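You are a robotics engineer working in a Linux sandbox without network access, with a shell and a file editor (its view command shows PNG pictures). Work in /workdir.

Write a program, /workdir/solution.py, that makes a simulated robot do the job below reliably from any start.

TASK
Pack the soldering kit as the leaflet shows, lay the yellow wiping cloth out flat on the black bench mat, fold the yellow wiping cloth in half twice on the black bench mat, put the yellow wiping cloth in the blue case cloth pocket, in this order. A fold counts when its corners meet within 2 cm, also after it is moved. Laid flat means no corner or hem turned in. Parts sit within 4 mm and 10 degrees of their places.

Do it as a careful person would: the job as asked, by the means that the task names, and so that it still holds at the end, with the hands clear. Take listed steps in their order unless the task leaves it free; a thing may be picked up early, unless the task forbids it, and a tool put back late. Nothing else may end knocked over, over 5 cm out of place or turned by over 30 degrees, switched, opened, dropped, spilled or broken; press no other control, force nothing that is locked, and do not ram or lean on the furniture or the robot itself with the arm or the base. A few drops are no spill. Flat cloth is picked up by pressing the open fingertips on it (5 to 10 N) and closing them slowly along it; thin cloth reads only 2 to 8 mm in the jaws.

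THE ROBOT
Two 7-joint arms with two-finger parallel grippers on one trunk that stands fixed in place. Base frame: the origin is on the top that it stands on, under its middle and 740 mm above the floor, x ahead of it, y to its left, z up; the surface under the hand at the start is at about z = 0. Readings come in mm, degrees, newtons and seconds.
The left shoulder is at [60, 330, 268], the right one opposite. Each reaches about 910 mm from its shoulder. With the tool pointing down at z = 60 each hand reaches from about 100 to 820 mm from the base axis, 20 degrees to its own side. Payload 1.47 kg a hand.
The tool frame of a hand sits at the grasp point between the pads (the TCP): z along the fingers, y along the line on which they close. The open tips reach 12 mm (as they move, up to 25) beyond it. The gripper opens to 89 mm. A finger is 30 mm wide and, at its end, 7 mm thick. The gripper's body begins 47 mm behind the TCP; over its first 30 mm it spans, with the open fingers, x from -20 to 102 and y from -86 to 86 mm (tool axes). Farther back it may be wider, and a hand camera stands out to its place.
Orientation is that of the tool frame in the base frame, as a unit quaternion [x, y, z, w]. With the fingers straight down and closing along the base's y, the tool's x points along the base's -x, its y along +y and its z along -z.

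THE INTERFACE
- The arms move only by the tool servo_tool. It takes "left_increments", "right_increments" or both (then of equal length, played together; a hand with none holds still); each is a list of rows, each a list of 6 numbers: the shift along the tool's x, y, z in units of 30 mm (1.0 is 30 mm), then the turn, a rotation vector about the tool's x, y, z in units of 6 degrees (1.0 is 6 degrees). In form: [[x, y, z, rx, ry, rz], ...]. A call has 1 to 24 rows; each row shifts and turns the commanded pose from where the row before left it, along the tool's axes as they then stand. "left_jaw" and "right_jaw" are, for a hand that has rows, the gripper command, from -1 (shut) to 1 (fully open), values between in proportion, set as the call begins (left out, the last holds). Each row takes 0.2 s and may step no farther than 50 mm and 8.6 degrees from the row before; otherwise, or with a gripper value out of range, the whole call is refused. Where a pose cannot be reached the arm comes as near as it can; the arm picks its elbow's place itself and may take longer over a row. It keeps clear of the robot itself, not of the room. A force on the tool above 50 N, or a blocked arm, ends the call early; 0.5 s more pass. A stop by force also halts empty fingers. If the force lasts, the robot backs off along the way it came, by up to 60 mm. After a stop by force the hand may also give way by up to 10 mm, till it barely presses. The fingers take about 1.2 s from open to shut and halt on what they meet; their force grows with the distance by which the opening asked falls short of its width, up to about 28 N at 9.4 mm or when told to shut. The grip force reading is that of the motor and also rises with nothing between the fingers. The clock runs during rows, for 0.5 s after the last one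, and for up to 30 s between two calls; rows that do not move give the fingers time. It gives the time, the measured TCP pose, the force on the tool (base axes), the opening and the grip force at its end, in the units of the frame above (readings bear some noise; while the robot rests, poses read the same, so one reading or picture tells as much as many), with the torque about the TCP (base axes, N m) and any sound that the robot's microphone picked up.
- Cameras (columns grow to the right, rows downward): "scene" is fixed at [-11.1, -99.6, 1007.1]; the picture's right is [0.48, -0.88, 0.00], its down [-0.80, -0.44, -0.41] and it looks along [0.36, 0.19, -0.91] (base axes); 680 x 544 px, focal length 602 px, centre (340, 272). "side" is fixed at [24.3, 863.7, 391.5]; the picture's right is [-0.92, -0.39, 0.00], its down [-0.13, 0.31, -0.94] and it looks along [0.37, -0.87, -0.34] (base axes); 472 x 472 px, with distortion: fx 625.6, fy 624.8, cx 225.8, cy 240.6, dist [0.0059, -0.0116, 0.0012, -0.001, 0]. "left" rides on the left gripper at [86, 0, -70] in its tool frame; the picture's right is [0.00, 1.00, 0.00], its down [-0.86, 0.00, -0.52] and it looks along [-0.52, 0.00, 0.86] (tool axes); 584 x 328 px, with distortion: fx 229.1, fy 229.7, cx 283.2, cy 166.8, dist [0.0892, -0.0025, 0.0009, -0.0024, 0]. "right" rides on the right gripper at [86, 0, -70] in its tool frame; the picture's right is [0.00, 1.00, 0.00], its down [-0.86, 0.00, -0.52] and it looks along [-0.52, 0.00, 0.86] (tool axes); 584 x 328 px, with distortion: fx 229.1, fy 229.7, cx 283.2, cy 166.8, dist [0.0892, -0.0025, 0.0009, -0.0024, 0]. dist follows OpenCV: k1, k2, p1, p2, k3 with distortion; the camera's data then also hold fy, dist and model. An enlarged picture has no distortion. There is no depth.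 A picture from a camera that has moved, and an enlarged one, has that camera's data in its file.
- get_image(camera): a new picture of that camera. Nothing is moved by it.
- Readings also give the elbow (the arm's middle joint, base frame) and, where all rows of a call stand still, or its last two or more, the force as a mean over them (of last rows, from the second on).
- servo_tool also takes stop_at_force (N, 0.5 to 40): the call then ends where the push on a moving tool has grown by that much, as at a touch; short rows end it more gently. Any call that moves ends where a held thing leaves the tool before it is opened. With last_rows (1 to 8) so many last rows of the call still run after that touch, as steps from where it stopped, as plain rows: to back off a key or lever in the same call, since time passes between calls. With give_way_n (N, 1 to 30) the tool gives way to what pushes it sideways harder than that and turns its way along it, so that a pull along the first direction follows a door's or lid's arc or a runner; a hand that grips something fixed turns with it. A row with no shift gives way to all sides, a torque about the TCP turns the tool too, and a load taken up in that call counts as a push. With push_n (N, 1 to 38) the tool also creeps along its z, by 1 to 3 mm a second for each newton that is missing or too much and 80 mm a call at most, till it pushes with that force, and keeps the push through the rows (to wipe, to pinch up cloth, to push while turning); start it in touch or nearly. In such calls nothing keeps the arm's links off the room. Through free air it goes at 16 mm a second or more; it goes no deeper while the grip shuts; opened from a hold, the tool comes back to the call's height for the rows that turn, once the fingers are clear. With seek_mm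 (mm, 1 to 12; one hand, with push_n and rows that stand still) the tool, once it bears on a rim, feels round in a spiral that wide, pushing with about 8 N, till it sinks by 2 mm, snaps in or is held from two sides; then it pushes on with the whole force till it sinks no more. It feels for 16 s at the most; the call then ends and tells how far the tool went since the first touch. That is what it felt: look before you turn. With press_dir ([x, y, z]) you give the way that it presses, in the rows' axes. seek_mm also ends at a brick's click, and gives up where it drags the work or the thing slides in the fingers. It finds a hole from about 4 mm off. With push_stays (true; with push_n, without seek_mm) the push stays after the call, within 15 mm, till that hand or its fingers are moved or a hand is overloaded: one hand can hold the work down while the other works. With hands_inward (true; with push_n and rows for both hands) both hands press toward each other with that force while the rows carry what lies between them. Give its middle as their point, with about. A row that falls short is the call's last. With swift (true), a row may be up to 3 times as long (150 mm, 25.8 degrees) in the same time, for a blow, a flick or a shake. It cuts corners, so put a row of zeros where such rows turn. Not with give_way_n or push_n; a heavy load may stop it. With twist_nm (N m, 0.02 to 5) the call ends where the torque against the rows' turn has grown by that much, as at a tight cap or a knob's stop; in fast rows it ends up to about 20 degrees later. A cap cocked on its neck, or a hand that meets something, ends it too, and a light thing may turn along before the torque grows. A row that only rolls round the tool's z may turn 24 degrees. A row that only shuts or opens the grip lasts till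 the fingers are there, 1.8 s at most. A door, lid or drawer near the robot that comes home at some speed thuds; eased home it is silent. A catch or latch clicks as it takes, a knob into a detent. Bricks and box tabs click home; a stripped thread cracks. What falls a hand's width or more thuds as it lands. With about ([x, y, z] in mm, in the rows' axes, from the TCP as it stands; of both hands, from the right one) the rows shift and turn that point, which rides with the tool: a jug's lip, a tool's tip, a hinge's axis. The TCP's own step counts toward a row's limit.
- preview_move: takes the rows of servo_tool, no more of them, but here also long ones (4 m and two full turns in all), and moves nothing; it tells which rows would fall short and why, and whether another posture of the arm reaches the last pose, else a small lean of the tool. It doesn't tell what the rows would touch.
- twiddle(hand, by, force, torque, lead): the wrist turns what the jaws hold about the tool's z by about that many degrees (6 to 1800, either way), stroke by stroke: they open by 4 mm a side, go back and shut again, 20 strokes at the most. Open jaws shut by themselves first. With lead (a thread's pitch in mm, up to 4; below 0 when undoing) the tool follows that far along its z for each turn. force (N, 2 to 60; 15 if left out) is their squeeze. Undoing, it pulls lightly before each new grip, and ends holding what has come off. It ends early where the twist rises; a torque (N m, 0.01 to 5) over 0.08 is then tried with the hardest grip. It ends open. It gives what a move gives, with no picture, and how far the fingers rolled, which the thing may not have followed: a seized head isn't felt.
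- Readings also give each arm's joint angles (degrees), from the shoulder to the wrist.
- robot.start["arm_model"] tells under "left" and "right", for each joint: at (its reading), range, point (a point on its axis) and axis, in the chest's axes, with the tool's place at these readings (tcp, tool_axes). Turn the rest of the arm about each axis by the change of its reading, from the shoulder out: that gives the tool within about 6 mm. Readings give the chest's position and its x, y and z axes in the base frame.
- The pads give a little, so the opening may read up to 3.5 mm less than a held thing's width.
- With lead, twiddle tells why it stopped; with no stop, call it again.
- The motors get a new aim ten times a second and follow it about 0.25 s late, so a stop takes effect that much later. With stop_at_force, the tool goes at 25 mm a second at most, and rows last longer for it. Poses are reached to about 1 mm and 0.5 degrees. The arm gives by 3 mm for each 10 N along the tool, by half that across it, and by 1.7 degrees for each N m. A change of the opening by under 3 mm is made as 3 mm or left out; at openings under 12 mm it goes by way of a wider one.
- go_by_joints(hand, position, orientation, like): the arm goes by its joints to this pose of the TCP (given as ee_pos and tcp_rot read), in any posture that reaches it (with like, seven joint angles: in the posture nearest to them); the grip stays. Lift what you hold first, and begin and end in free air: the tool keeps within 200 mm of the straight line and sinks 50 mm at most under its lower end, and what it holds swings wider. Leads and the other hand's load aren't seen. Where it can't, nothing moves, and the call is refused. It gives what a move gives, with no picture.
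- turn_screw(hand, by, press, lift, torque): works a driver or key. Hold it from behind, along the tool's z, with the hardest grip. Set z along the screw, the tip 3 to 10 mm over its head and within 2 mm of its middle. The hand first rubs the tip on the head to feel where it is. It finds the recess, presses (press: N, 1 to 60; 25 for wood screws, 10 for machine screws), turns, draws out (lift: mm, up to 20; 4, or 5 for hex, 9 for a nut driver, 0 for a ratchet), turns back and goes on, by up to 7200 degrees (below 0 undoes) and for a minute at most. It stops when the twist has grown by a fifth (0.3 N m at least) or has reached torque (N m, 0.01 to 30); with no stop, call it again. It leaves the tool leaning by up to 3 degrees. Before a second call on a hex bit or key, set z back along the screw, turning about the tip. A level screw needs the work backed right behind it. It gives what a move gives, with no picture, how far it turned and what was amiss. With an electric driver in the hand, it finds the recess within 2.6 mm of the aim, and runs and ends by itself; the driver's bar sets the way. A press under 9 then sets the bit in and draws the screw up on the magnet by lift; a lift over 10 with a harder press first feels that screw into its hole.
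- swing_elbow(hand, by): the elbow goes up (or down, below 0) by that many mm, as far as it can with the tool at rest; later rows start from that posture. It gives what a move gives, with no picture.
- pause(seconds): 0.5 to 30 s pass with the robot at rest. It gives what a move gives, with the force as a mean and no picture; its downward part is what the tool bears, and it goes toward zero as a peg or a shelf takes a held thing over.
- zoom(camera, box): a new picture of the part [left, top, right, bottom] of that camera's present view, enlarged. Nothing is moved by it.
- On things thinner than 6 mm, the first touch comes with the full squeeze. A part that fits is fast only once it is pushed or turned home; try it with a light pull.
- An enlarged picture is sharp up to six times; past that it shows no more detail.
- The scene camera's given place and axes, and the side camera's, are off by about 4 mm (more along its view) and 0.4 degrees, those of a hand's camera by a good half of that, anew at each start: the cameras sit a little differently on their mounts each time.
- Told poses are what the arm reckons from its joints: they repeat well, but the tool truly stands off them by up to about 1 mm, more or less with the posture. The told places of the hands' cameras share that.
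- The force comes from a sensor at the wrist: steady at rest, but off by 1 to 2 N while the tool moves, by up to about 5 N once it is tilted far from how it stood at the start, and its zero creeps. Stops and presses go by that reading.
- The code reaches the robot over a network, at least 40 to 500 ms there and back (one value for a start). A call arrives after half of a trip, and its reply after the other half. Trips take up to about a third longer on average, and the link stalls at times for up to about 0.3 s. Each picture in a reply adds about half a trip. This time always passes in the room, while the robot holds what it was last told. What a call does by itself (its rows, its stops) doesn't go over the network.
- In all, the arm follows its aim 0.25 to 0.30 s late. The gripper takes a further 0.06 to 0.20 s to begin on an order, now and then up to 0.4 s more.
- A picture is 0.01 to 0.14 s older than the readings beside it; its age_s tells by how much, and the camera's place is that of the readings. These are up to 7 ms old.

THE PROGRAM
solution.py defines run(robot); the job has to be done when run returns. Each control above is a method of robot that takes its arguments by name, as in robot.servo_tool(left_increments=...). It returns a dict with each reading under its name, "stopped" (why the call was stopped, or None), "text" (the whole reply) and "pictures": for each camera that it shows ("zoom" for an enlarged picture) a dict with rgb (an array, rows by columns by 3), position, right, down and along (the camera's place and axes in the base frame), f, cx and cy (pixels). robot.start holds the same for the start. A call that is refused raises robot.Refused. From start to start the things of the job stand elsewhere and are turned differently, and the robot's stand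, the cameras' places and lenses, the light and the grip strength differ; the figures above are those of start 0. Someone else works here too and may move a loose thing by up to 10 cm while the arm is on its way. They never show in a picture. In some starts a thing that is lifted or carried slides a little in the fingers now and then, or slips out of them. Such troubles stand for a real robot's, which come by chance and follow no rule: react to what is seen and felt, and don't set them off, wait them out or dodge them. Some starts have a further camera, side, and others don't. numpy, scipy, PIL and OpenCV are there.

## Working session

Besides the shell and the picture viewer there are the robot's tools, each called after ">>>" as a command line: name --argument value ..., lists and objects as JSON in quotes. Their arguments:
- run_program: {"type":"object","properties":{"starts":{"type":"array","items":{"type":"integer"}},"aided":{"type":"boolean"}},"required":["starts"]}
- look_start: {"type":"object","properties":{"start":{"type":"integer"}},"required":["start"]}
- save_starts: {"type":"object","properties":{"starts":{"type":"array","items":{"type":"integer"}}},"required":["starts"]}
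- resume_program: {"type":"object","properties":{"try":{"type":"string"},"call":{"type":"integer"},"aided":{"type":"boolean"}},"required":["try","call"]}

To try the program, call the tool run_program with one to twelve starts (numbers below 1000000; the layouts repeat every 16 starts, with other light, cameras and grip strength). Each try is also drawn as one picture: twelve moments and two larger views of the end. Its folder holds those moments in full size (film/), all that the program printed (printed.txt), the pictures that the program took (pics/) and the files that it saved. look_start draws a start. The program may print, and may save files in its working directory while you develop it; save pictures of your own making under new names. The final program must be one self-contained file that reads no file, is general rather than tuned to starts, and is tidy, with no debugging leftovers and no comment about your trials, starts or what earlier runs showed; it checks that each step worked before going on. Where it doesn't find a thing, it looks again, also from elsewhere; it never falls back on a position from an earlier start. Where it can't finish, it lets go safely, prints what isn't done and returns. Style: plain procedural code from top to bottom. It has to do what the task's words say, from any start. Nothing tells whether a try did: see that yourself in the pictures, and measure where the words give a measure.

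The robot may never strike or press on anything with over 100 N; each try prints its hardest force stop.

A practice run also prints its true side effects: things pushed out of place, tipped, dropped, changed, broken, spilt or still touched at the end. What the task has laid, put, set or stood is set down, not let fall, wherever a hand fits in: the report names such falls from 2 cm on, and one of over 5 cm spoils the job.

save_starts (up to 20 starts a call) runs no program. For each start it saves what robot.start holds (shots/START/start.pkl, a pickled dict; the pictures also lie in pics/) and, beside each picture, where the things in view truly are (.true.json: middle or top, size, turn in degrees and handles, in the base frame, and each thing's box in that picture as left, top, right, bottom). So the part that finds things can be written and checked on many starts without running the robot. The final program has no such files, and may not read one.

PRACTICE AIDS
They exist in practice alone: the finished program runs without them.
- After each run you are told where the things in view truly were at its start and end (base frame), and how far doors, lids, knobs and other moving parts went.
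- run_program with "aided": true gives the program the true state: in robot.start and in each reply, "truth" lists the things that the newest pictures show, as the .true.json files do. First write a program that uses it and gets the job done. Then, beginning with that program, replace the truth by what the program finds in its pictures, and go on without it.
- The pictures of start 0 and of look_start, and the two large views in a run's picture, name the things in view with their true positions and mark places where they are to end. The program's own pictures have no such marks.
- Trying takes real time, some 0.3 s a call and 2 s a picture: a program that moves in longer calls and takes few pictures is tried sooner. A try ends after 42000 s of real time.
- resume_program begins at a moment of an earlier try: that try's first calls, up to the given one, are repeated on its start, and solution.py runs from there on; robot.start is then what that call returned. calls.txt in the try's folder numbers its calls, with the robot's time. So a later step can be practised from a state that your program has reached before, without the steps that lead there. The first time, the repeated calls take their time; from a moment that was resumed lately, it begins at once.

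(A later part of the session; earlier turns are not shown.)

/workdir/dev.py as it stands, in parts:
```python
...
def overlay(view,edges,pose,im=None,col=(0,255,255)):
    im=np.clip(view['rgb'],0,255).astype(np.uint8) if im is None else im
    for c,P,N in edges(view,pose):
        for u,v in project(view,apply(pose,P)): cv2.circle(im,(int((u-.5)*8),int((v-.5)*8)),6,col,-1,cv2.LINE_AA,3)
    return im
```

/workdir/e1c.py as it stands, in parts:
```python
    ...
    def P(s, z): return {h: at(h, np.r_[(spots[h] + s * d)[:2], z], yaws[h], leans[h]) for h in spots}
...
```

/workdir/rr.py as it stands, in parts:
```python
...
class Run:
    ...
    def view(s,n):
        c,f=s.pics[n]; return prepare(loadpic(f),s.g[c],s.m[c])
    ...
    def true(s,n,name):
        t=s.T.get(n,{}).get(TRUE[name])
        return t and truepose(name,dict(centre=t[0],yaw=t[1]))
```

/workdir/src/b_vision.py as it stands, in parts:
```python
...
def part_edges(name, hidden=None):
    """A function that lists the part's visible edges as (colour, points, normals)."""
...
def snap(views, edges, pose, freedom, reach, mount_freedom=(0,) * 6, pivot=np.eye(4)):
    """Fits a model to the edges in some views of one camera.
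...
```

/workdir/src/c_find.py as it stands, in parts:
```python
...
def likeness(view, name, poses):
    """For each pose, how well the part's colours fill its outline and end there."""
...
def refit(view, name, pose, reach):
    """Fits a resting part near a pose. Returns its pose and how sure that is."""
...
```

```bash
cd /workdir && cat src/g_cloth.py; cat qc.py e9z.py; cat cl3.sh rr.py
```

```text
# ---------------------------------------------------------------- seeing the cloth

CLOTH_SIZE = np.array([278, 336])
LAYER = 1.5
# The corners are listed near left, near right, far right, far left.
CORNER_SIGNS = np.array([[-1, 1], [-1, -1], [1, -1], [1, 1]])
# Each side of the cloth: its outward direction, and each hand's corner of it.
SIDES = {'left': ((0, 1), {'right': 0, 'left': 3}), 'right': ((0, -1), {'right': 1, 'left': 2}),
         'near': ((-1, 0), {'left': 0, 'right': 1}), 'far': ((1, 0), {'left': 3, 'right': 2})}


def cloth_rim(view, height, margin=8):
    """The rim of the largest yellow patch in a view, on a level plane; None unless it is seen whole."""
    shape = tuple(BENCH_SIZE // 2)
    plan = (bench_map(view, mask(view, 'yellow'), BENCH_CORNER, shape, 2, height) > .5).astype(np.uint8)
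    plan = cv2.morphologyEx(cv2.morphologyEx(plan, cv2.MORPH_CLOSE, np.ones((3, 3))), cv2.MORPH_OPEN, np.ones((3, 3)))
    rim = max(cv2.findContours(plan, cv2.RETR_EXTERNAL, cv2.CHAIN_APPROX_NONE)[0], key=cv2.contourArea, default=None)
    if rim is None or cv2.contourArea(rim) < 1500:
        return None
    rim = rim[:, 0, ::-1] * 2.0 + BENCH_CORNER
    return rim if in_view(view, project(view, np.c_[rim, np.full(len(rim), height)]), margin).all() else None


def look_at_cloth(job, base='mat'):
    """The cloth's rim as seen from above."""
    park(job)
    rim = cloth_rim(take(job, 'scene', block_around(job[base], (200, 230), 30)), 5)
    if rim is None:
        rim = cloth_rim(take(job, 'scene'), 5, -9)
    if rim is None:
        raise Unfinished('the cloth was not found')
    log('cloth', corners_of(rim).astype(int).tolist(), 'area %.3f' % (area_of(rim) / CLOTH_SIZE.prod()))
    truth_cloth(job)
    return rim


def corners_of(rim):
    return rim[(rim @ CORNER_SIGNS.T).argmax(0)]


def area_of(rim):
    return cv2.contourArea(rim.astype(np.float32))


def hem_places(rim, side, insets):
    """For each hand, the place on a side's hem that lies its inset away from its corner."""
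    outward, indices = SIDES[side]
    corners = corners_of(rim)
    places = {}
    for hand in HANDS:
        along = unit(corners[indices[other(hand)]] - corners[indices[hand]])
        across = unit(outward - along * (along @ outward))
        offsets = rim - corners[indices[hand]] - insets[hand] * along
        depth = (offsets @ across)[np.abs(offsets @ along) < 13].max()
        places[hand] = corners[indices[hand]] + insets[hand] * along + depth * across
    return places


# ---------------------------------------------------------------- handling the cloth

WRIST = 267
PINCH_WIDTH = 44
WIPE_WIDTH = 48


def reach_lean(hand, place, least=0):
    """How far the wrist has to lean along x and y, so that the arm neither folds up nor stretches out."""
    x, y = place[0] - 60, place[1] - 330 * SIDE[hand]
    ahead = math.sqrt(max(0, 275 ** 2 - y * y)) - x
    aside = abs(y) - math.sqrt(700 ** 2 - x * x)
    lean = np.degrees(np.arcsin(np.clip(np.array([ahead, aside]) / WRIST, 0, .7)))
    return np.array([max(lean[0], least), lean[1] * SIDE[hand]])


def tips_at(hand, place, height, yaw, width=0, slant=(0, 0)):
    """The stance with the fingertips' middle over a place and their lowest point at a height."""
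    lean = reach_lean(hand, place, 12 if place[0] < 260 and abs(yaw) < 45 else 0) + slant
    rotation = Rotation.from_rotvec([-lean[1], lean[0], 0], degrees=True).as_matrix() @ turn('z', yaw) @ DOWN
    above = FINGER_HALF * abs(rotation[2, 0]) + (width / 2 + 7) * abs(rotation[2, 1])
    return stance_of(frame(np.r_[place, height + above] - rotation[:, 2] * tip_reach(width), rotation), hand)


def jaws(hands, width):
    return {hand + '_jaw': 2 * width / FULL_OPENING - 1 for hand in hands}


def hold_still(job, hands, rows, **options):
    job['reading'] = job['robot'].servo_tool(**{hand + '_increments': [[0.0] * 6] * rows for hand in hands}, **options)
    return job['reading']['stopped']


def come_over(job, goals, width):
    """Brings the hands from above to these stances."""
    set_jaws(job, {hand: width for hand in goals})
    for lift, speed in ((150, 220), (25, 220), (0, 100)):
        stopped = move(job, {hand: goal + lift * UP for hand, goal in goals.items()}, speed)
        off = {hand: stance(job, hand) - goal - lift * UP for hand, goal in goals.items()}
        if stopped or max(np.abs(each).max() for each in off.values()) > 4:
            log('  OFF', lift, stopped, off)


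def lift_off(job, hands):
    move(job, {hand: stance(job, hand) + 140 * UP for hand in hands}, 180)


def drag_side(job, rim, side, targets):
    """Presses on the two corners of one side and draws them to their targets."""
    outward, indices = SIDES[side]
    outward, corners = np.array(outward), corners_of(rim)
    starts = {hand: place - 12 * outward for hand, place in hem_places(rim, side, dict(left=18, right=18)).items()}
    ends = {hand: starts[hand] + targets[index] - corners[index] for hand, index in indices.items()}
    yaws = {hand: 90 * SIDE[hand] * abs(outward[0]) for hand in HANDS}
    if V['sweep'] and side == 'left' and ends['right'][1] - starts['right'][1] > 150:
        come_over(job, {hand: tips_at(hand, starts[hand] + [0, 28 * (hand == 'right')], 7.5, yaws[hand]) for hand in HANDS}, 0)
        starts['right'] = starts['right'] - [0, 22]
        move(job, {'right': tips_at('right', starts['right'], 7.5, 0)}, 60)
        take(job, 'right'); truth_cloth(job, 'right')
    else:
        come_over(job, {hand: tips_at(hand, starts[hand], 8, yaws[hand]) for hand in HANDS}, 0)
    count = int(np.clip(max(np.linalg.norm(ends[hand] - starts[hand]) for hand in HANDS) / 10, 3, 24))
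    if V['push']:
        stopped = hold_still(job, HANDS, 4, push_n=5)
        paths = {hand: np.array([tips_at(hand, place, 0, yaws[hand]) for place in np.linspace(starts[hand], ends[hand], count + 1)])
                 for hand in HANDS}
        log('  pressed', bool(stopped), [(stance(job, hand) - paths[hand][0])[:3] for hand in HANDS], [job['reading'][hand + '_force'] for hand in HANDS])
        stopped = follow(job, {hand: path[1:] - path[0] + stance(job, hand) for hand, path in paths.items()}, push_n=5)
    else:
        paths = {hand: np.array([tips_at(hand, place, 1.5, yaws[hand]) for place in np.linspace(starts[hand], ends[hand], count + 1)])
                 for hand in HANDS}
        stopped = follow(job, {hand: np.vstack([path[0] + 2 * UP, path[0], path[0], path[1:]]) for hand, path in paths.items()})
    log('  dragged', side, stopped, [(stance(job, hand) - paths[hand][-1])[:3] for hand in HANDS], [job['reading'][hand + '_force'] for hand in HANDS])
    lift_off(job, HANDS)


def lay_flat(job):
    targets = apply(job['mat'], np.c_[CORNER_SIGNS * CLOTH_SIZE / 2 + [6, 0], np.zeros(4)])[:, :2]
    for attempt in range(5):
        rim = look_at_cloth(job)
        corners = corners_of(rim)
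        lengths = np.linalg.norm(corners - np.roll(corners, -1, 0), axis=1)
        lacks = {side: max((targets - corners)[index] @ outward for index in indices.values())
                 for side, (outward, indices) in SIDES.items()}
        log('  lengths', lengths, lacks)
        if (lengths > np.tile(CLOTH_SIZE[::-1], 2) - 10).all() and max(lacks.values()) < 16 or attempt == 4:
            return rim
        drag_side(job, rim, max(lacks, key=lacks.get), targets)


def pinch_hem(job, places, inward, yaws, layers, width=PINCH_WIDTH):
    """With one finger on the cloth and one beside it, each hand gathers a hem. Returns whether all hold it."""
    slant = -inward * math.degrees(math.atan((LAYER * layers - .4) / (width + 7)))
    come_over(job, {hand: tips_at(hand, place + (width / 2 - 4) * inward, 4 + 2 * layers, yaws[hand], width, slant)
                    for hand, place in places.items()}, width)
    stopped = hold_still(job, places, 3, push_n=8)
    log('  pressed', bool(stopped), [(stance(job, hand)[2:], job['reading'][hand + '_force']) for hand in places])
    steps = np.outer([1, 2, 3], np.r_[inward * (width / 2 - 3) / 3, 0, 0, 0, 0])
    stopped = follow(job, {hand: stance(job, hand) + steps for hand in places}, push_n=8, **jaws(places, 0))
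    first = [(opening(job, hand), job['reading'][hand + '_grasp_force']) for hand in places]
    weak = [hand for hand in places if job['reading'][hand + '_grasp_force'] < 12]
    if weak:
        hold_still(job, weak, 1, **jaws(weak, max(opening(job, hand) for hand in weak) + 4))
        hold_still(job, weak, 1, **jaws(weak, 0))
    move(job, {hand: stance(job, hand) + 14 * UP for hand in places}, 60)
    log('  pinched', bool(stopped), first, [(opening(job, hand), job['reading'][hand + '_grasp_force']) for hand in places])
    truth_cloth(job, 'left')
    return all(opening(job, hand) > 1.2 for hand in places)


def fold(job, rim, side, opposite, insets, layers):
    """Carries one side of the cloth over onto the opposite one."""
    starts, ends = hem_places(rim, side, insets), hem_places(rim, opposite, insets)
    way = unit(sum(ends[hand] - starts[hand] for hand in HANDS))
    skew = math.degrees(math.atan2(np.cross(np.r_[SIDES[opposite][0], 0], np.r_[way, 0])[2], way @ SIDES[opposite][0]))
    yaws = {hand: skew + (270 * SIDE[hand] if side == 'far' else 0) for hand in HANDS}
    if not pinch_hem(job, starts, way, yaws, layers):
        set_jaws(job, {hand: 40 for hand in HANDS})
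        lift_off(job, HANDS)
        return False
    gathered, top = PINCH_WIDTH - 6, MAT_TOP + 2 * layers * LAYER
    span = np.mean([np.linalg.norm(ends[hand] - starts[hand]) for hand in HANDS])
    phases = np.linspace(0, np.pi, 19)[1:]
    stopped = follow(job, {hand: [tips_at(hand, starts[hand] + gathered * way + (1 - math.cos(phase)) / 2 * (ends[hand] - starts[hand] - (2 * gathered + 2) * way),
                                top + 9 + (span / 2 - 57) * abs(math.sin(phase)) ** 1.3, yaws[hand]) for phase in phases] for hand in HANDS})
    log('  over', stopped, [(opening(job, hand), (stance(job, hand) - tips_at(hand, ends[hand] - (gathered + 2) * way, top + 9, yaws[hand]))[:3]) for hand in HANDS])
    truth_cloth(job, 'left')
    stopped = follow(job, {hand: [tips_at(hand, ends[hand] + ahead * way, top + V['wipe'], yaws[hand], WIPE_WIDTH) for ahead in (-34, -28, -22, -22, -12, -2, 8, 18)]
                 for hand in HANDS}, **jaws(HANDS, WIPE_WIDTH))
    log('  wiped', stopped, [job['reading'][hand + '_force'] for hand in HANDS])
    lift_off(job, HANDS)
    return True


def stow(job, rim):
    """Takes the folded cloth by its last fold and lays it in the pocket."""
    corners = corners_of(rim)
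    half = np.linalg.norm(corners[3] - corners[2]) / 2
    place = hem_places(rim, 'far', dict(left=half, right=half))['left']
    way = unit(corners[0] + corners[1] - corners[2] - corners[3])
    length = np.linalg.norm(corners[0] + corners[1] - corners[2] - corners[3]) / 2
    width = V['W4']
    if not pinch_hem(job, {'left': place}, way, {'left': math.degrees(math.atan2(way[1], way[0])) % 360 - 90}, 4, width):
        return False
    hanging = length - (width - 6)
    pocket = job['case'] @ frame(((HIGH_FOAM_X[1] + CASE_HALF[0] - CASE_WALL) / 2, 0, 0))
    yaw = 90 + heading(pocket)

    def over_pocket(x, height, width=0):
        return tips_at('left', apply(pocket, (x - length / 2, 0, 0))[:2], height, yaw, width)
    here = stance(job, 'left')
    move(job, {'left': here + np.r_[way * hanging * .6, hanging - 10, 0, 0, 0]}, 100)
    move(job, {'left': here + np.r_[way * hanging * .6, hanging + 60, 0, 0, 0]}, 100)
    log('  hanging', opening(job, 'left')); truth_cloth(job, 'scene')
    high = over_pocket(40, hanging + 70)
    move(job, {'left': np.r_[high[0], stance(job, 'left')[1], high[2:]]}, 120)
    move(job, {'left': high}, 120)
    move(job, {'left': over_pocket(5, hanging + 30)}, 80)
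    truth_cloth(job, 'scene')
    follow(job, {'left': [over_pocket(x, z) for x, z in np.vstack([np.linspace((5, hanging + 30), (12, hanging), 4)[1:], np.linspace((12, hanging), (hanging, 20), 10)[1:]])]})
    truth_cloth(job, 'left')
    set_jaws(job, {'left': 44})
    lift_off(job, ['left'])
    return True


def fold_and_stow(job):
    rim = lay_flat(job)
    if not fold(job, rim, 'left', 'right', dict(left=17, right=17), 1):
        return
    rim = look_at_cloth(job)
    if not fold(job, rim, 'far', 'near', dict(left=25, right=22), 2):
        return
    rim = look_at_cloth(job)
    stow(job, rim)
    look_at_cloth(job, 'case')
def A(*a): return np.array(a, float)
def quick_clear(job):
    move(job, {h: parking(h) for h in HANDS}, 240)
    scene = take(job, 'scene')
    job['case'], job['mat'] = find_case(scene)[0], find_mat(scene)[0]
    T = {t['name']: t for t in job['robot'].start['truth'] + job['robot'].get_image(camera='scene')['truth']}
    job['mat'] = frame((*T['black bench mat']['top'][:2], 0))
    job['case'] = frame((345, job['mat'][1, 3] + 330, 0))
    dy = job['mat'][1, 3]
    calibrate(job, 'scene', (4, 4, 6, .4, .4, .4))
    items = [t for n, t in T.items() if any(n.endswith(k.split()[1]) for k in PARTS)]
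    items.sort(key=lambda t: -t['foot_top_z'][1])
    view = None
    def line(a, b):
        n = math.ceil(max(np.linalg.norm((b - a)[:3]) / 48, np.abs(b - a)[3:].sum() / 8) + .01)
        return list(np.linspace(a, b, n + 1)[1:])
    def todo():
        for t in items:
            yield {u['name']: u for u in _STATE['last'].get('truth') or []}.get(t['name'], t)
        for u in _STATE['last'].get('truth') or []:
            if u['name'] in [t['name'] for t in items] and u['centre'][1] < dy + 215 and _STATE['last']['time'] > 100: yield u
    for i, t in enumerate(todo()):
        i = i if i < 9 else i - 1
        p = np.array(t['centre']); yaw = 0 if p[0] > 400 else 45
        if 'brush' in t['name']:
            pose = find_part(scene, t['name'].split()[0] + ' brush', area=work_area(job))[0]
            yaw = (math.degrees(math.atan2(pose[1, 2], pose[0, 2])) + 10) % 180 - 10
            p = p - 18 * pose[:3, 2]
        elif t['size'][0] != t['size'][1]:
            yaw = (t['yaw'] + 10) % 180 - 10
        z = max(t['foot_top_z'][1] - 10, 32) if t['foot_top_z'][1] < 70 else t['foot_top_z'][1] - 28
        g = A(p[0], p[1], z, yaw, 0, 0); up = A(p[0], p[1], 190 if i < 2 else 130, yaw, 0, 0)
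        here = stance(job, 'left')
        w = (t['size'][0] if t['size'][0] == t['size'][1] else 32) + 22
        follow(job, {'left': line(here, up) + [up] + line(up, g)}, left_jaw=2 * w / 89 - 1)
        set_jaws(job, {'left': 0})
        out = A(235 + 33 * i, 500 + dy + 58 * (i % 2), up[2], yaw, 0, 0)
        follow(job, {'left': line(stance(job, 'left'), up) + line(up, out) + line(out, A(*out[:2], z + 44, *out[3:]))})
        set_jaws(job, {'left': w})
        move(job, {'left': out}, 240)
    move(job, {'left': parking('left')}, 240)

_exp = run
def run(robot):
    try: _exp(robot)
    except Exception: log(traceback.format_exc())
#!/bin/sh
r=$1; shift
for s in "$@"; do echo "== $s"; grep -v -e calibrate -e rewinding -e '] start' -e '] dragged' -e '  mid' -e 'pinched 38 False 0 \[(2\.[0-9], 2[0-9.]*), (2' ${X:+-e "$X"} runs/${r}_start$s/log.txt | sed -e "s/array//g; s/  */ /g; s/[{}']//g; s/^\[[^]]*\] *//; s/, /,/g; s/ extra 0//; s/False 0 //; s/\(pinched[^]]*\]\).*/\1/; s/\.0 / /g; s/\],\[/|/g; s/\[\[//; s/\]\]//; s/ d \[.*//" | cut -c1-${W:-150}; done
# replay helpers: the pictures, truths and calibrations of a run
from dev import *
import re,ast,os
def log(*a): pass
import dev; dev.log=log
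class Run:
    def __init__(s,d):
        s.d=d=d if '/' in d else 'runs/'+d
        s.T={int(l.split(' ',1)[0]):{t[0]:t[1:] for t in ast.literal_eval(l.split(' ',1)[1])} for l in open(d+'/truth.txt')} if os.path.exists(d+'/truth.txt') else {}
        calls=[(int(l.split()[0][1:]),re.search(r"'camera': '(\w+)'",l).group(1)) for l in open(d+'/spy.txt') if l.split()[1] in('get_image','zoom')]
        fs=[f[:-4] for f in sorted(glob.glob(d+'/pics/*.png'),key=lambda f:int(os.path.basename(f).split('_')[0])) if '/000_' not in f]
        s.pics={n:(c,f) for (n,c),f in zip(calls,fs)}
        s.g={c:white_gains(loadpic(d+'/pics/000_'+c)['rgb']) for c in('scene','left','right')}
        s.m={c:np.eye(4) for c in s.g}
        s.log=[(int(re.search(r'#(\d+)',l).group(1)),l.split('] ',1)[1].rstrip()) for l in open(d+'/log.txt') if l.startswith('[')]
        if os.path.exists(d+'/mounts.pkl'): s.m,s.case=lp(d+'/mounts.pkl')
    def view(s,n):
        c,f=s.pics[n]; return prepare(loadpic(f),s.g[c],s.m[c])
    def calibrate(s):
        ns=[n for n,(c,f) in s.pics.items() if 'zoom' in f][:5]
        vs=[s.view(n) for n in ns[:3]]
        s.case,s.m['left'],_=snap(vs,case_edges(),find_case(vs[-1])[0],(20,20,0,0,0,5),10,(2,2,2,.2,.2,.2))
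        _,s.m['scene'],_=snap([s.view(ns[3])],case_edges(),s.case,(0,)*6,15,(4,4,6,.4,.4,.4))
        _,s.m['right'],_=snap([s.view(ns[4])],case_edges(),s.case,(0,)*6,15,(2,2,2,.2,.2,.2))
        pickle.dump((s.m,s.case),open(s.d+'/mounts.pkl','wb'))
    def true(s,n,name):
        t=s.T.get(n,{}).get(TRUE[name])
        return t and truepose(name,dict(centre=t[0],yaw=t[1]))
```

```bash
cd /workdir && cat t26.py t28.py mock.py plan.py; cat t3.py dev.py ed.py
```

```text
from t25 import *
def outline_score(view, name, pose, poses, hidden):
    shades = np.log(view['rgb'] + 12)
    total, count = 0, 0
    for _, points, normals in part_edges(name)(view, pose):
        here = project(view, apply(pose, points))
        free = in_view(view, here, 12) & (sample(hidden, here) < .5)
        points, normals = points[free], normals[free]
        pixels = project(view, np.einsum('pij,vj->pvi', poses[:, :3, :3], points) + poses[:, None, :3, 3])
        gap = normals * .6 * pixels_per_mm(view, apply(pose, points))[:, None]
        ends = [np.clip(pixels + side * gap, 0, np.array(shades.shape[1::-1]) - 1).astype(int) for side in (-1, 1)]
        step = np.linalg.norm(shades[ends[0][..., 1], ends[0][..., 0]] - shades[ends[1][..., 1], ends[1][..., 0]], axis=-1)
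        total, count = total + (step / (step + .25)).sum(1), count + len(points)
    return total / max(count, 1)
def padsof(grip):
    across = unit(grip[:3, 1] * [1, 1, 0])
    return frame(apply(grip, (0, 0, 8)), np.column_stack([np.cross(across, [0, 0, 1]), across, [0, 0, 1]]))
def many(steps):
    P=np.repeat([np.eye(4)],len(steps),0); P[:,:3,:3]=Rotation.from_rotvec(steps[:,3:],degrees=True).as_matrix(); P[:,:3,3]=steps[:,:3]; return P
if __name__=='__main__':
    for name in ('red brush','blue brush'):
        L=[s for s in S if s['name']==name][:14]; V=[get(s) for s in L]; res=[]
        keep=PARTS[name]['pieces'][:]
        r0=keep[1][1][0,0]
        for r,z0,z1 in lattice([r0-1,r0-.5,r0],[95,96,97,98],[117,118,119,120]):
            PARTS[name]['pieces']=[keep[0],('steel',lathe((z0,r),(z1,r)))]
            t=0
            for s,v in zip(L,V):
                E=s['T1']@np.linalg.inv(s['grip']); p=padsof(s['grip'])
                t+=outline_score(v,name,E,E@p@many(lattice([-1,0,1],[-.5,0,.5],[-1,0,1],[0],[0],[0]))@np.linalg.inv(p),np.zeros(v['rgb'].shape[:2])).max()
            res.append((round(t/len(L),3),r,z0,z1))
        print(name,np.array(sorted(res)[-3:]))
from t26 import *
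rng=np.random.default_rng(0)
def dense(view,name,T,grip):
    expected=T@np.linalg.inv(grip); pads=padsof(grip); lying='brush' in name
    slips=lattice(np.arange(-4,4.1,1) if lying else [-.5,0,.5],[-.6,0,.6],np.arange(-11,7.1 if lying else 2.1),[0],np.arange(-8,8.1,1),[0])
    poses=expected@pads@many(slips)@np.linalg.inv(pads)
    sc=outline_score(view,name,expected,poses,np.zeros(view['rgb'].shape[:2]))
    size=np.abs(slips)@[1.5,0,.5,0,1,0]
    m=sc-.03*np.sqrt(size+1); i=m.argmax()
    return poses[i],slips[i],sc[i]-sc[size<1.6].max()
G=[]
for s in S:
    v=get(s); name=s['name']; ex=s['T1']@np.linalg.inv(s['grip'])
    P,b,g=dense(v,name,s['T1'],s['grip']); e=np.linalg.norm((np.linalg.inv(ex)@P)[:2,3])
    if g>.03: print(s['d'][5:],name,b[[0,2,4]],round(g,2),round(e,1),'true',s['rel'],s['t1'][2])
    p=padsof(s['grip']); st=np.array([0,0,rng.uniform(0,6),0,rng.uniform(-6,6),0])
    g2=np.linalg.inv(P@p@nudge(st)@np.linalg.inv(p))@s['T1']
    Q,_,g=dense(v,name,s['T1'],g2); G.append((np.linalg.norm((np.linalg.inv(P)@s['T1']@np.linalg.inv(g2))[:2,3]),g,np.linalg.norm((np.linalg.inv(P)@Q)[:2,3])))
G=np.array(G); k=G[:,0]>2; print(k.sum(),np.percentile(G[k,1],[5,20,50]),np.percentile(G[k,2],[50,80,95]))
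"""Dry run of solution.py against a kinematic stand-in (start pictures only)."""
import pickle, sys, os, json, glob, numpy as np
from scipy.spatial.transform import Rotation as R
class Mock:
    class Refused(Exception): pass
    def __init__(s, n):
        s.start = pickle.load(open('/workdir/shots/%d/start.pkl' % n, 'rb'))
        d = json.load(open(glob.glob('/workdir/shots/%d/pics/*scene*.true.json' % n)[0]))
        s.start['truth'] = d if isinstance(d, list) else d['things']
        s.r = dict(s.start); s.r['stopped'] = None
    def reply(s, **k): return {**s.r, 'text': '', **k}
    def servo_tool(s, **k):
        lens = {len(k[h + '_increments']) for h in ('left', 'right') if h + '_increments' in k}
        assert len(lens) == 1 and 1 <= max(lens) <= 24, lens
        for h in ('left', 'right'):
            p, q = np.array(s.r[h + '_ee_pos'], float), R.from_quat(s.r[h + '_tcp_rot'])
            for row in k.get(h + '_increments', []):
                row = np.array(row)
                if np.linalg.norm(row[:3]) * 30 > 50 or np.linalg.norm(row[3:]) * 6 > 8.6: raise s.Refused('row too long %s' % row)
                p = p + q.apply(row[:3] * 30); q = q * R.from_rotvec(row[3:] * 6, degrees=True)
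            s.r[h + '_ee_pos'], s.r[h + '_tcp_rot'] = p.tolist(), q.as_quat().tolist()
            if h + '_jaw' in k: s.r[h + '_opening'] = max((k[h + '_jaw'] + 1) * 44.5, 2.3)
        s.r['time'] += .5 + .2 * max(lens)
        return s.reply()
    def get_image(s, camera): return s.reply()
    def zoom(s, camera, box): return s.reply(pictures={'zoom': s.start['pictures'][camera]})
    def pause(s, seconds): return s.reply()
    def preview_move(s, **k): return s.reply()
    def go_by_joints(s, **k): return s.reply()
for n in map(int, sys.argv[1:]):
    d = '/tmp/mock/x_start%d' % n; os.makedirs(d, exist_ok=True); os.chdir(d)
    for f in glob.glob('*.txt'): os.remove(f)
    g = {}; exec(compile(open('/workdir/solution.py').read(), 'solution.py', 'exec'), g)
    m = Mock(n % 16); g['run'](m); print(n, 'ok, sim', round(m.r['time']))
# plan view (x up, y left) of a scene picture with a 50 mm grid
from dev import *
def plan(f,x0=120,x1=500,y0=-400,y1=220,s=1.5,z=3,gain=1.0):
    v=prepare(loadpic(f[:-4] if f.endswith('.png') else f),np.ones(3),np.eye(4))
    n,m=int((x1-x0)*s),int((y1-y0)*s)
    im=np.dstack([bench_map(v,v['rgb'][...,c],(x0,y0),(n,m),1/s,z) for c in range(3)])[::-1,::-1]
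    im=np.clip(im*gain,0,255).astype(np.uint8).copy()
    for x in range(-(-x0//50)*50,x1,50):
        cv2.putText(im,str(x),(0,int((x1-x)*s)),0,.35,(255,255,255),1)
        for y in range(-(-y0//50)*50,y1,50): cv2.circle(im,(int((y1-y)*s),int((x1-x)*s)),1,(255,0,0),-1)
    for y in range(-(-y0//50)*50,y1,50): cv2.putText(im,str(y),(int((y1-y)*s)-10,10),0,.35,(255,255,255),1)
    return im[...,::-1].copy()
def sheet(ims,out,cols):
    ims=list(ims)
    while len(ims)%cols: ims.append(0*ims[0])
    cv2.imwrite(out,np.vstack([np.hstack(ims[i:i+cols]) for i in range(0,len(ims),cols)]))
import re
def pic(run,s,label,k=-1,off=0):
    d='runs/%s_start%d'%(run,s)
    n=[int(re.search(r'#(\d+)',l).group(1)) for l in open(d+'/log.txt') if label in l][k]
    calls=[int(l.split()[0][1:]) for l in open(d+'/spy.txt') if l.split()[1] in('get_image','zoom')]
    fs=[f for f in sorted(glob.glob(d+'/pics/*.png'),key=lambda f:int(f.split('/')[-1].split('_')[0])) if '/000_' not in f]
    return fs[max(i for i,c in enumerate(calls) if c<=n)+off]
def crop(f,size=400,margin=25):
    im=cv2.imread(f); v=prepare(loadpic(f[:-4]),np.ones(3),np.eye(4))
    m=cv2.morphologyEx((mask(v,'yellow')>.5).astype(np.uint8),cv2.MORPH_OPEN,np.ones((5,5)))
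    x,y,w,h=cv2.boundingRect(max(cv2.findContours(m,0,1)[0],key=cv2.contourArea)); r=max(w,h)//2+margin
    im=np.pad(im,((r,r),(r,r),(0,0))); cx,cy=x+w//2+r,y+h//2+r
    im=cv2.resize(im[cy-r:cy+r,cx-r:cx+r],(size,size),interpolation=cv2.INTER_CUBIC)
    cv2.putText(im,f.split('/')[1][4:]+' '+f.split('/')[-1][:-4],(3,12),0,.4,(255,255,255),1); return im
from dev import *
import time,sys
for i in range(16):
    s=pickle.load(open(f'shots/{i}/start.pkl','rb')); T=truth(i); p=s['pictures']['scene']
    t0=time.time(); g=white_gains(p['rgb']); v=prepare(p,g,np.eye(4))
    mat,sm=find_mat(v); case,sc=find_case(v); dy=T['black bench mat']['top'][1]
    print(i,'mat',(mat[:2,3]-[322.4,dy]).round(),round(heading(mat),1),round(sm,2),'case',(case[:3,3]-[345,330+dy,0]).round(),round(heading(case),1),round(sc,2),round(time.time()-t0,1),end=' | ')
    _,mount,_=snap([v],case_edges(),frame((345.3,330+dy,0)),(0,)*6,12,(5,5,8,.5,.5,.5))
    v=prepare(p,g,mount); t0=time.time()
    area=lambda P:(np.abs(P[:,:2]-mat[:2,3]+[20,0])<[200,220]).all(1)
    for n,tn in TRUE.items():
        Q,sure=find_part(v,n,area=area); P=truepose(n,T[tn])
        print(n.split()[-1][:3], 'none' if Q is None else f'{np.linalg.norm((Q-P)[:2,3]):.0f}/{sure:.2f}',end=' ')
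    print(round(time.time()-t0,1))
# offline helpers on top of the program's own sources
import glob, pickle, json
for _f in sorted(glob.glob('/workdir/src/[a-y]_*.py')): exec(compile(open(_f).read(),_f,'exec'))
from truth import truth
from vis0 import tile, save, lp, loadpic
np.set_printoptions(precision=2,suppress=True,linewidth=160)
TRUE={'gel bottle':'heat gel bottle','gas can':'orange gas can','red brush':'red fitting brush','blue brush':'blue fitting brush','tape spool':'red tape spool','solder reel':'green solder reel','flux tin':'small flux tin','olive box':'small olive box','abrasive block':'brown abrasive block'}
def truepose(n,t):
    h=PARTS[n]['size'][2]
    if 'brush' in n: R=turn('z',t['yaw']+90)@turn('y',-90)
    else: R=turn('z',t['yaw']-90)
    return frame(t['centre'],R)@frame((0,0,-h/2))
def overlay(view,edges,pose,im=None,col=(0,255,255)):
    im=np.clip(view['rgb'],0,255).astype(np.uint8) if im is None else im
    for c,P,N in edges(view,pose):
        for u,v in project(view,apply(pose,P)): cv2.circle(im,(int((u-.5)*8),int((v-.5)*8)),6,col,-1,cv2.LINE_AA,3)
    return im
def sub(f,a,b,n=1):
    f='/workdir/src/'+f; s=open(f).read(); assert a in s,(f,a); open(f,'w').write(s.replace(a,b) if n==0 else s.replace(a,b,n))
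def between(f,a,b,new):
    f='/workdir/src/'+f; s=open(f).read(); i=s.index(a); j=s.index(b,i) if b else len(s); open(f,'w').write(s[:i]+new+s[j:])
```

View /workdir/start0/pics/000_scene.png

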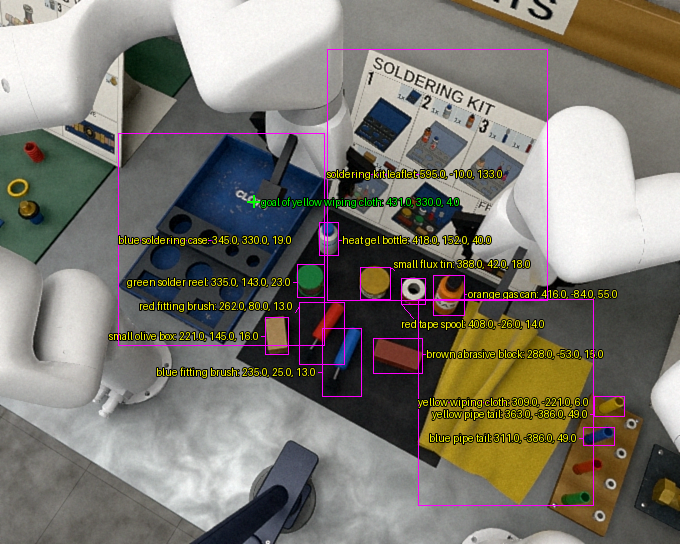

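```bash
cd /workdir && python3 t3.py 2>&1 | cut -c1-220; ls runs/011_start5 runs/034_start0; cat runs/011_start5/log.txt | cut -c1-200 | head -70
```

```text
0 mat [-2. 46.] -0.0 0.62 case [-3.  5.  0.] 0.1 0.85 0.5 | bot 1/0.96 can 1/0.69 bru 2/0.67 bru 2/0.74 spo 0/0.95 ree 0/0.81 tin 0/0.76 box 0/1.00 blo 0/0.99 5.1
1 mat [12. -4.] -0.4 0.61 case [ 4. -4.  0.] -0.4 0.88 0.4 | bot 1/0.90 can 1/0.84 bru 1/0.71 bru 1/0.73 spo 1/0.87 ree 0/0.82 tin 1/0.80 box 1/0.85 blo 0/0.89 4.2
2 mat [ 2. 35.] -0.0 0.6 case [ 3. -9.  0.] -0.1 0.85 0.4 | bot 1/0.96 can 2/0.61 bru 1/0.73 bru 0/0.69 spo 1/0.90 ree 0/0.83 tin 1/0.79 box 1/1.00 blo 0/0.86 4.4
3 mat [5. 2.] 0.0 0.75 case [5. 3. 0.] 0.2 0.37 0.4 | bot 1/0.88 can 1/0.85 bru 73/0.69 bru 2/0.76 spo 0/0.97 ree 1/0.75 tin 1/0.83 box 1/1.00 blo 3/0.87 4.0
4 mat [10. -2.] 0.3 0.74 case [ 8. -2.  0.] 0.2 0.85 0.4 | bot 0/0.90 can 1/0.89 bru 2/0.69 bru 2/0.78 spo 1/0.82 ree 0/0.78 tin 2/0.88 box 1/1.00 blo 0/0.92 4.0
5 mat [6. 2.] 0.1 0.59 case [7. 3. 0.] 0.1 0.93 0.5 | bot 0/0.95 can 3/0.43 bru 2/0.90 bru 70/0.60 spo 1/0.92 ree 1/0.87 tin 1/0.83 box 1/0.98 blo 1/0.73 4.1
6 mat [ -3. -13.] -0.1 0.74 case [ -2. -12.   0.] -0.1 0.67 0.5 | bot 1/0.93 can 1/0.73 bru 1/0.75 bru 2/0.90 spo 1/0.88 ree 0/0.77 tin 1/0.75 box 1/0.78 blo 1/0.74 4.3
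7 mat [-1. -4.] 0.1 0.75 case [-2. -4.  0.] 0.1 0.81 0.4 | bot 1/0.93 can 1/0.96 bru 1/0.73 bru 1/0.66 spo 0/0.91 ree 1/0.75 tin 0/0.80 box 4/0.61 blo 0/1.00 3.9
8 mat [2. 5.] 0.0 0.68 case [5. 7. 0.] -0.0 0.58 0.5 | bot 1/0.89 can 2/0.67 bru 2/0.84 bru 2/0.69 spo 2/0.86 ree 3/0.74 tin 4/0.93 box 2/0.87 blo 3/0.75 4.0
9 mat [ 9. -8.] -0.1 0.74 case [10. -8.  0.] -0.1 0.88 0.4 | bot 1/0.94 can 0/0.53 bru 1/0.83 bru 1/0.82 spo 1/0.87 ree 0/0.74 tin 1/0.76 box 2/0.76 blo 0/1.00 4.1
10 mat [ 4. -4.] -0.2 0.73 case [ 4. -4.  0.] -0.3 0.95 0.5 | bot 0/0.97 can 1/0.77 bru 1/0.76 bru 1/0.81 spo 1/0.78 ree 1/0.85 tin 1/0.79 box 1/0.83 blo 0/0.90 3.9
11 mat [-3.  4.] 0.2 0.58 case [-2.  4.  0.] 0.1 0.94 0.5 | bot 0/0.92 can 1/0.89 bru 1/0.62 bru 1/0.61 spo 1/0.92 ree 0/0.98 tin 1/0.78 box 1/0.68 blo 1/0.47 4.1
12 mat [-6. -3.] 0.2 0.6 case [-7. -2.  0.] 0.2 0.91 0.5 | bot 0/0.94 can 0/0.95 bru 1/0.80 bru 1/0.70 spo 1/0.83 ree 0/0.88 tin 1/0.83 box 0/0.86 blo 2/0.63 4.1
13 mat [2. 7.] 0.5 0.71 case [-1.  7.  0.] 0.4 0.95 0.4 | bot 1/0.92 can 0/0.79 bru 71/0.66 bru 1/0.81 spo 1/0.78 ree 0/0.84 tin 1/0.83 box 1/0.94 blo 0/0.99 4.0
14 mat [ 2. -2.] 0.0 0.54 case [ 2. -0.  0.] -0.0 0.74 0.4 | bot 1/0.95 can 1/0.79 bru 1/0.70 bru 0/0.70 spo 0/0.89 ree 0/0.83 tin 1/0.93 box 1/0.76 blo 0/0.99 3.7
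15 mat [-5.  0.] -0.2 0.53 case [-2.  0.  0.] -0.3 0.97 0.4 | bot 207/0.29 can 1/0.92 bru 1/0.74 bru 2/0.74 spo 0/0.89 ree 1/0.84 tin 1/0.88 box 1/0.82 blo 1/1.00 3.9
runs/011_start5:
calls.txt
film
film.png
job.pkl
log.txt
mounts.pkl
pics
printed.txt
solution.py
spy.txt
truth.txt

runs/034_start0:
calls.txt
film
film.png
log.txt
pics
printed.txt
solution.py
spy.txt
truth.txt
[  12   4.2 #1]   rewinding right [-86.1, -24.1, 32.4, 112.7, 12.7, 88.0, 153.5]
[  99  38.0 #15] calibrate scene 0.99 [-0.3  2.5 -4.4]
[ 120  45.6 #18] calibrate right 0.97 [-1.5  0.4 -0.1]
[ 120  45.6 #18] case [344.5 179.3   0. ] -0.11 [array([-0.3,  2.5, -4.4]), array([ 2.6, -0.7,  3.4]), array([-1.5,  0.4, -0.1])]
[ 253  84.4 #31] missing []
[ 259  84.4 #33] gel bottle right 0.0 [ 377.7 -120.    66.5 -105.     0.     0. ] [ 314.4  192.2   68.5 -105.1    0.     0. ] [126, 126, 114]
[ 297  98.3 #40]   before grip False 0.95 [0.4 0.3 0. ]
[ 306 100.5 #42]   gripped 0.64 [-0.1 -0.3  0. ] 32.4
[ 332 106.8 #45]   carried None 32.4
[ 334 106.8 #46]   in hand 0.64 [-0.1  0.1 -0.7] [-0.  -0.1 -0. ] at [314.2 192.3  88.1]
[ 334 106.8 #46]   in hand 0.64 [-0.1  0.1 -0.7] [-0.  -0.1 -0. ] at [314.2 192.3  88.1]
[ 337 106.8 #47]   case 0.98 [ 0.5 -0.6  0. ]
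[ 360 113.0 #50]   lowered (0, 0) False [ 0.1 -0.3  0.1  0.  -0.2  0.1] [-0.3, 0.0, -0.9]
[ 373 116.3 #53]   seated 0.72 [ 1.6 -0.   1.8] 0.74597836
[ 382 116.3 #55] gas can right 0.0 [ 140.6 -132.7   80.9 -105.     0.     0. ] [ 314.5  253.2   82.9 -105.1    0.     0. ] [177, 177, 129]
[ 404 125.2 #60]   not picked None 54.4
[ 465 141.6 #69] gas can left 0.0 [ 143.2 -132.9   80.9   45.     0.     0. ] [314.5 253.2  82.9  44.9   0.    0. ] [177, 177, 129]
[ 487 150.1 #73]   not picked None 54.0
[ 549 167.7 #82] gas can left 0.0 [ 143.2 -132.6   80.9   45.     0.     0. ] [314.5 253.2  82.9  44.9   0.    0. ] [177, 177, 129]
[ 566 175.3 #86]   not picked None 54.0
[ 629 192.6 #95] gas can left 0.0 [ 143.3 -132.9   80.9   45.     0.     0. ] [314.5 253.2  82.9  44.9   0.    0. ] [177, 177, 129]
[ 649 200.5 #99]   not picked None 54.0
[ 754 231.5 #114] gas can right 0.0 [ 140.8 -132.7   80.9 -105.     0.     0. ] [ 314.5  253.2   82.9 -105.1    0.     0. ] [177, 177, 129]
[ 772 238.8 #118]   not picked None 54.4
[ 841 255.6 #127] gas can left 0.0 [ 143.1 -133.    80.9   45.     0.     0. ] [314.5 253.2  82.9  44.9   0.    0. ] [177, 177, 129]
[ 857 263.5 #131]   not picked None 54.0
[ 857 263.5 #131] NOT PACKED gas can
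[ 881 273.1 #134]   rewinding left [-101.6, 83.4, 141.8, 104.9, -62.7, 136.2, -131.4]
[ 902 277.9 #137] red brush right 3.0 [272.1 -82.8  32.8   3.3 -23.   -0. ] [314.2 121.4  67.6 -90.1  67.    0. ] [138, 138, 114]
[ 954 292.0 #144]   before grip False 0.62 [0.4 0.2 0. ]
[ 966 294.5 #146]   gripped 0.5 [ 0.  -1.  -0.7] 22.3
[1021 306.0 #150]   carried None 22.3
[1024 306.0 #151]   in hand 0.36 [-1.5  0.8 -4.5] [-0. -1.  0.] at [313.1 142.7 105. ]
[1024 306.0 #151]   in hand 0.3 [-0.5  0.2 -4.8] [ 0.  24.9  0. ] at [312.3 141.  110.2]
[1028 306.0 #152]   case 0.96 [ 0.7  0.2 -0.4]
[1054 312.1 #155]   lowered (0, 0) False [ 0.1  0.3 -0.  -0.1 -0.  -0.1] [-0.6, 2.3, 0.3]
[1069 315.2 #158]   seated 0.48 [ 1.3  5.4 -3.5] 0.40809724
[1076 315.2 #160] blue brush right 1.8 [ 262.2 -142.1   32.8    1.4  -23.     0. ] [314.1  77.5  67.6 -90.1  67.    0. ] [174, 174, 114]
[1129 331.5 #168]   before grip True 0.77 [ 0.  -0.3  0. ]
[1134 333.0 #169]   not picked None 36.0
[1138 333.0 #171] blue brush right 1.8 [ 261.8 -141.5   32.8    1.4  -23.     0. ] [314.1  77.5  67.6 -90.1  67.    0. ] [174, 174, 114]
[1158 338.5 #176]   before grip True 0.76 [ 0.5 -0.1  0. ]
[1163 340.2 #177]   not picked None 36.0
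[1166 340.2 #179] blue brush right 1.8 [ 261.7 -141.7   32.8    1.3  -23.     0. ] [314.1  77.5  67.6 -90.1  67.    0. ] [174, 174, 114]
[1186 345.7 #184]   before grip True 0.79 [-0.2 -0.1  0. ]
[1192 347.3 #185]   not picked None 36.0
[1195 347.3 #187] blue brush right 1.8 [ 262.4 -141.7   32.8    1.4  -23.     0. ] [314.1  77.5  67.6 -90.1  67.    0. ] [174, 174, 114]
[1216 352.7 #192]   before grip True 0.79 [-0.3  0.   0. ]
[1220 354.3 #193]   not picked None 36.0
[1223 354.3 #195] blue brush right 1.8 [ 262.3 -141.8   32.8    1.3  -23.     0. ] [314.1  77.5  67.6 -90.1  67.    0. ] [174, 174, 114]
[1243 359.7 #200]   before grip True 0.77 [-0.2  0.2  0. ]
[1248 361.3 #201]   not picked None 36.0
[1252 361.3 #203] blue brush right 1.8 [ 262.3 -141.9   32.8    1.3  -23.     0. ] [314.1  77.5  67.6 -90.1  67.    0. ] [174, 174, 114]
[1272 366.7 #208]   before grip True 0.78 [ 0.2 -0.3  0. ]
[1278 368.4 #209]   not picked None 36.0
[1278 368.4 #209] NOT PACKED blue brush
[1282 368.4 #211] tape spool right 5.0 [309.7  -9.1  37.8 -15.    0.    0. ] [252.2 106.5  39.8  -0.1   0.    0. ] [92, 92, 68]
[1321 379.6 #218]   before grip False 0.92 [-0.1  0.2  0. ]
[1332 381.8 #220]   gripped 0.83 [ 0.5 -1.1  0. ] 40.3
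[1356 387.0 #223]   carried None 40.3
[1359 387.0 #224]   in hand 0.8 [ 0.1 -0.5 -1.3] [-0.  -0.2  0. ] at [253.  104.6  43.3]
[1359 387.0 #224]   in hand 0.53 [ 0.8 -0.5  0.9] [-0.   8.7 -0. ] at [251.3 104.7  45.6]
[1363 387.0 #225]   case 0.97 [ 1.9 -1.7 -0.5]
[1384 392.3 #228]   lowered (0, 0) False [ 0.1  0.2 -0.2  0.5  0.2 -0.1] [-0.9, 0.3, -0.3]
[1396 394.9 #231]   seated 0.76 [ 2.2 -1.5 -1.4] 0.8700232
[1400 394.9 #233] solder reel right 0.8 [396.9 -14.   43.1 -15.    0.    0. ] [252.3 175.4  45.1 -15.1   0.    0. ] [97, 97, 97, 73]
[1443 408.1 #241]   before grip False 0.81 [-0.6  0.4  0. ]
[1452 410.2 #243]   gripped 0.81 [-0.8 -1.2  0. ] 45.7
[1462 412.8 #245]   carried stopped in row 1 (right hand): the held thing left the tool; the commanded pose is now the measured one 35.6
[1462 412.8 #245] LOST solder reel 35.6 [395.9 -12.7  97.3 -15.1  -0.1   0.2]
```

```bash
cd /workdir && sed -n '167p' runs/011_start5/spy.txt | cut -c1-600; cat > t30.py <<'E'
from rr import *
r=Run('011_start5')
ims=[]
for n in (60,73):
    v=r.view(n); P=r.true(n,'gas can')
    Q,s=refit(v,'gas can',P,5); print(n,s,likeness(v,'gas can',P[None]),snap([v],part_edges('gas can'),P,(10,10,0,0,0,0),5)[2],(Q-P)[:3,3])
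    ims.append(overlay(v,part_edges('gas can'),P))
cv2.imwrite('v/a.png',np.hstack(ims)[...,::-1])
E
python3 t30.py
```

```text
#167 servo_tool real 8.2 sim 331.5 {'right_increments': 2, 'stop_at_force': 6} time: 331.5 | left_ee_pos: [330.1, 590.0, 369.8] | left_tcp_rot: [-0.258, 0.966, 0.001, 0.0] | left_force: [0.0, -0.4, 0.0] | left_ft_torque: [0.07, -0.01, 0.0] | left_opening: 54.0 | left_grasp_force: 0.1 | left_joint angles: [33.2, -41.0, -50.8, 111.1, -30.9, 96.7, -163.6] | left_elbow: [-58.1, 455.9, 510.7] | right_ee_pos: [262.5, -141.9, 84.5] | right_tcp_rot: [-0.013, 0.98, 0.002, 0.198] | right_force: [-0.9, -0.5, 0.2] | right_ft_torque: [0.08, -0.13, 0.03] | right_opening: 36.0 | right_grasp_force: 0.1 | righ
60 0.34065934065934067 [0.56] 0.34065934065934067 [-3.94 -1.4   0.  ]
73 0.3131868131868132 [0.6] 0.3131868131868132 [-2.62 -1.77  0.  ]
```

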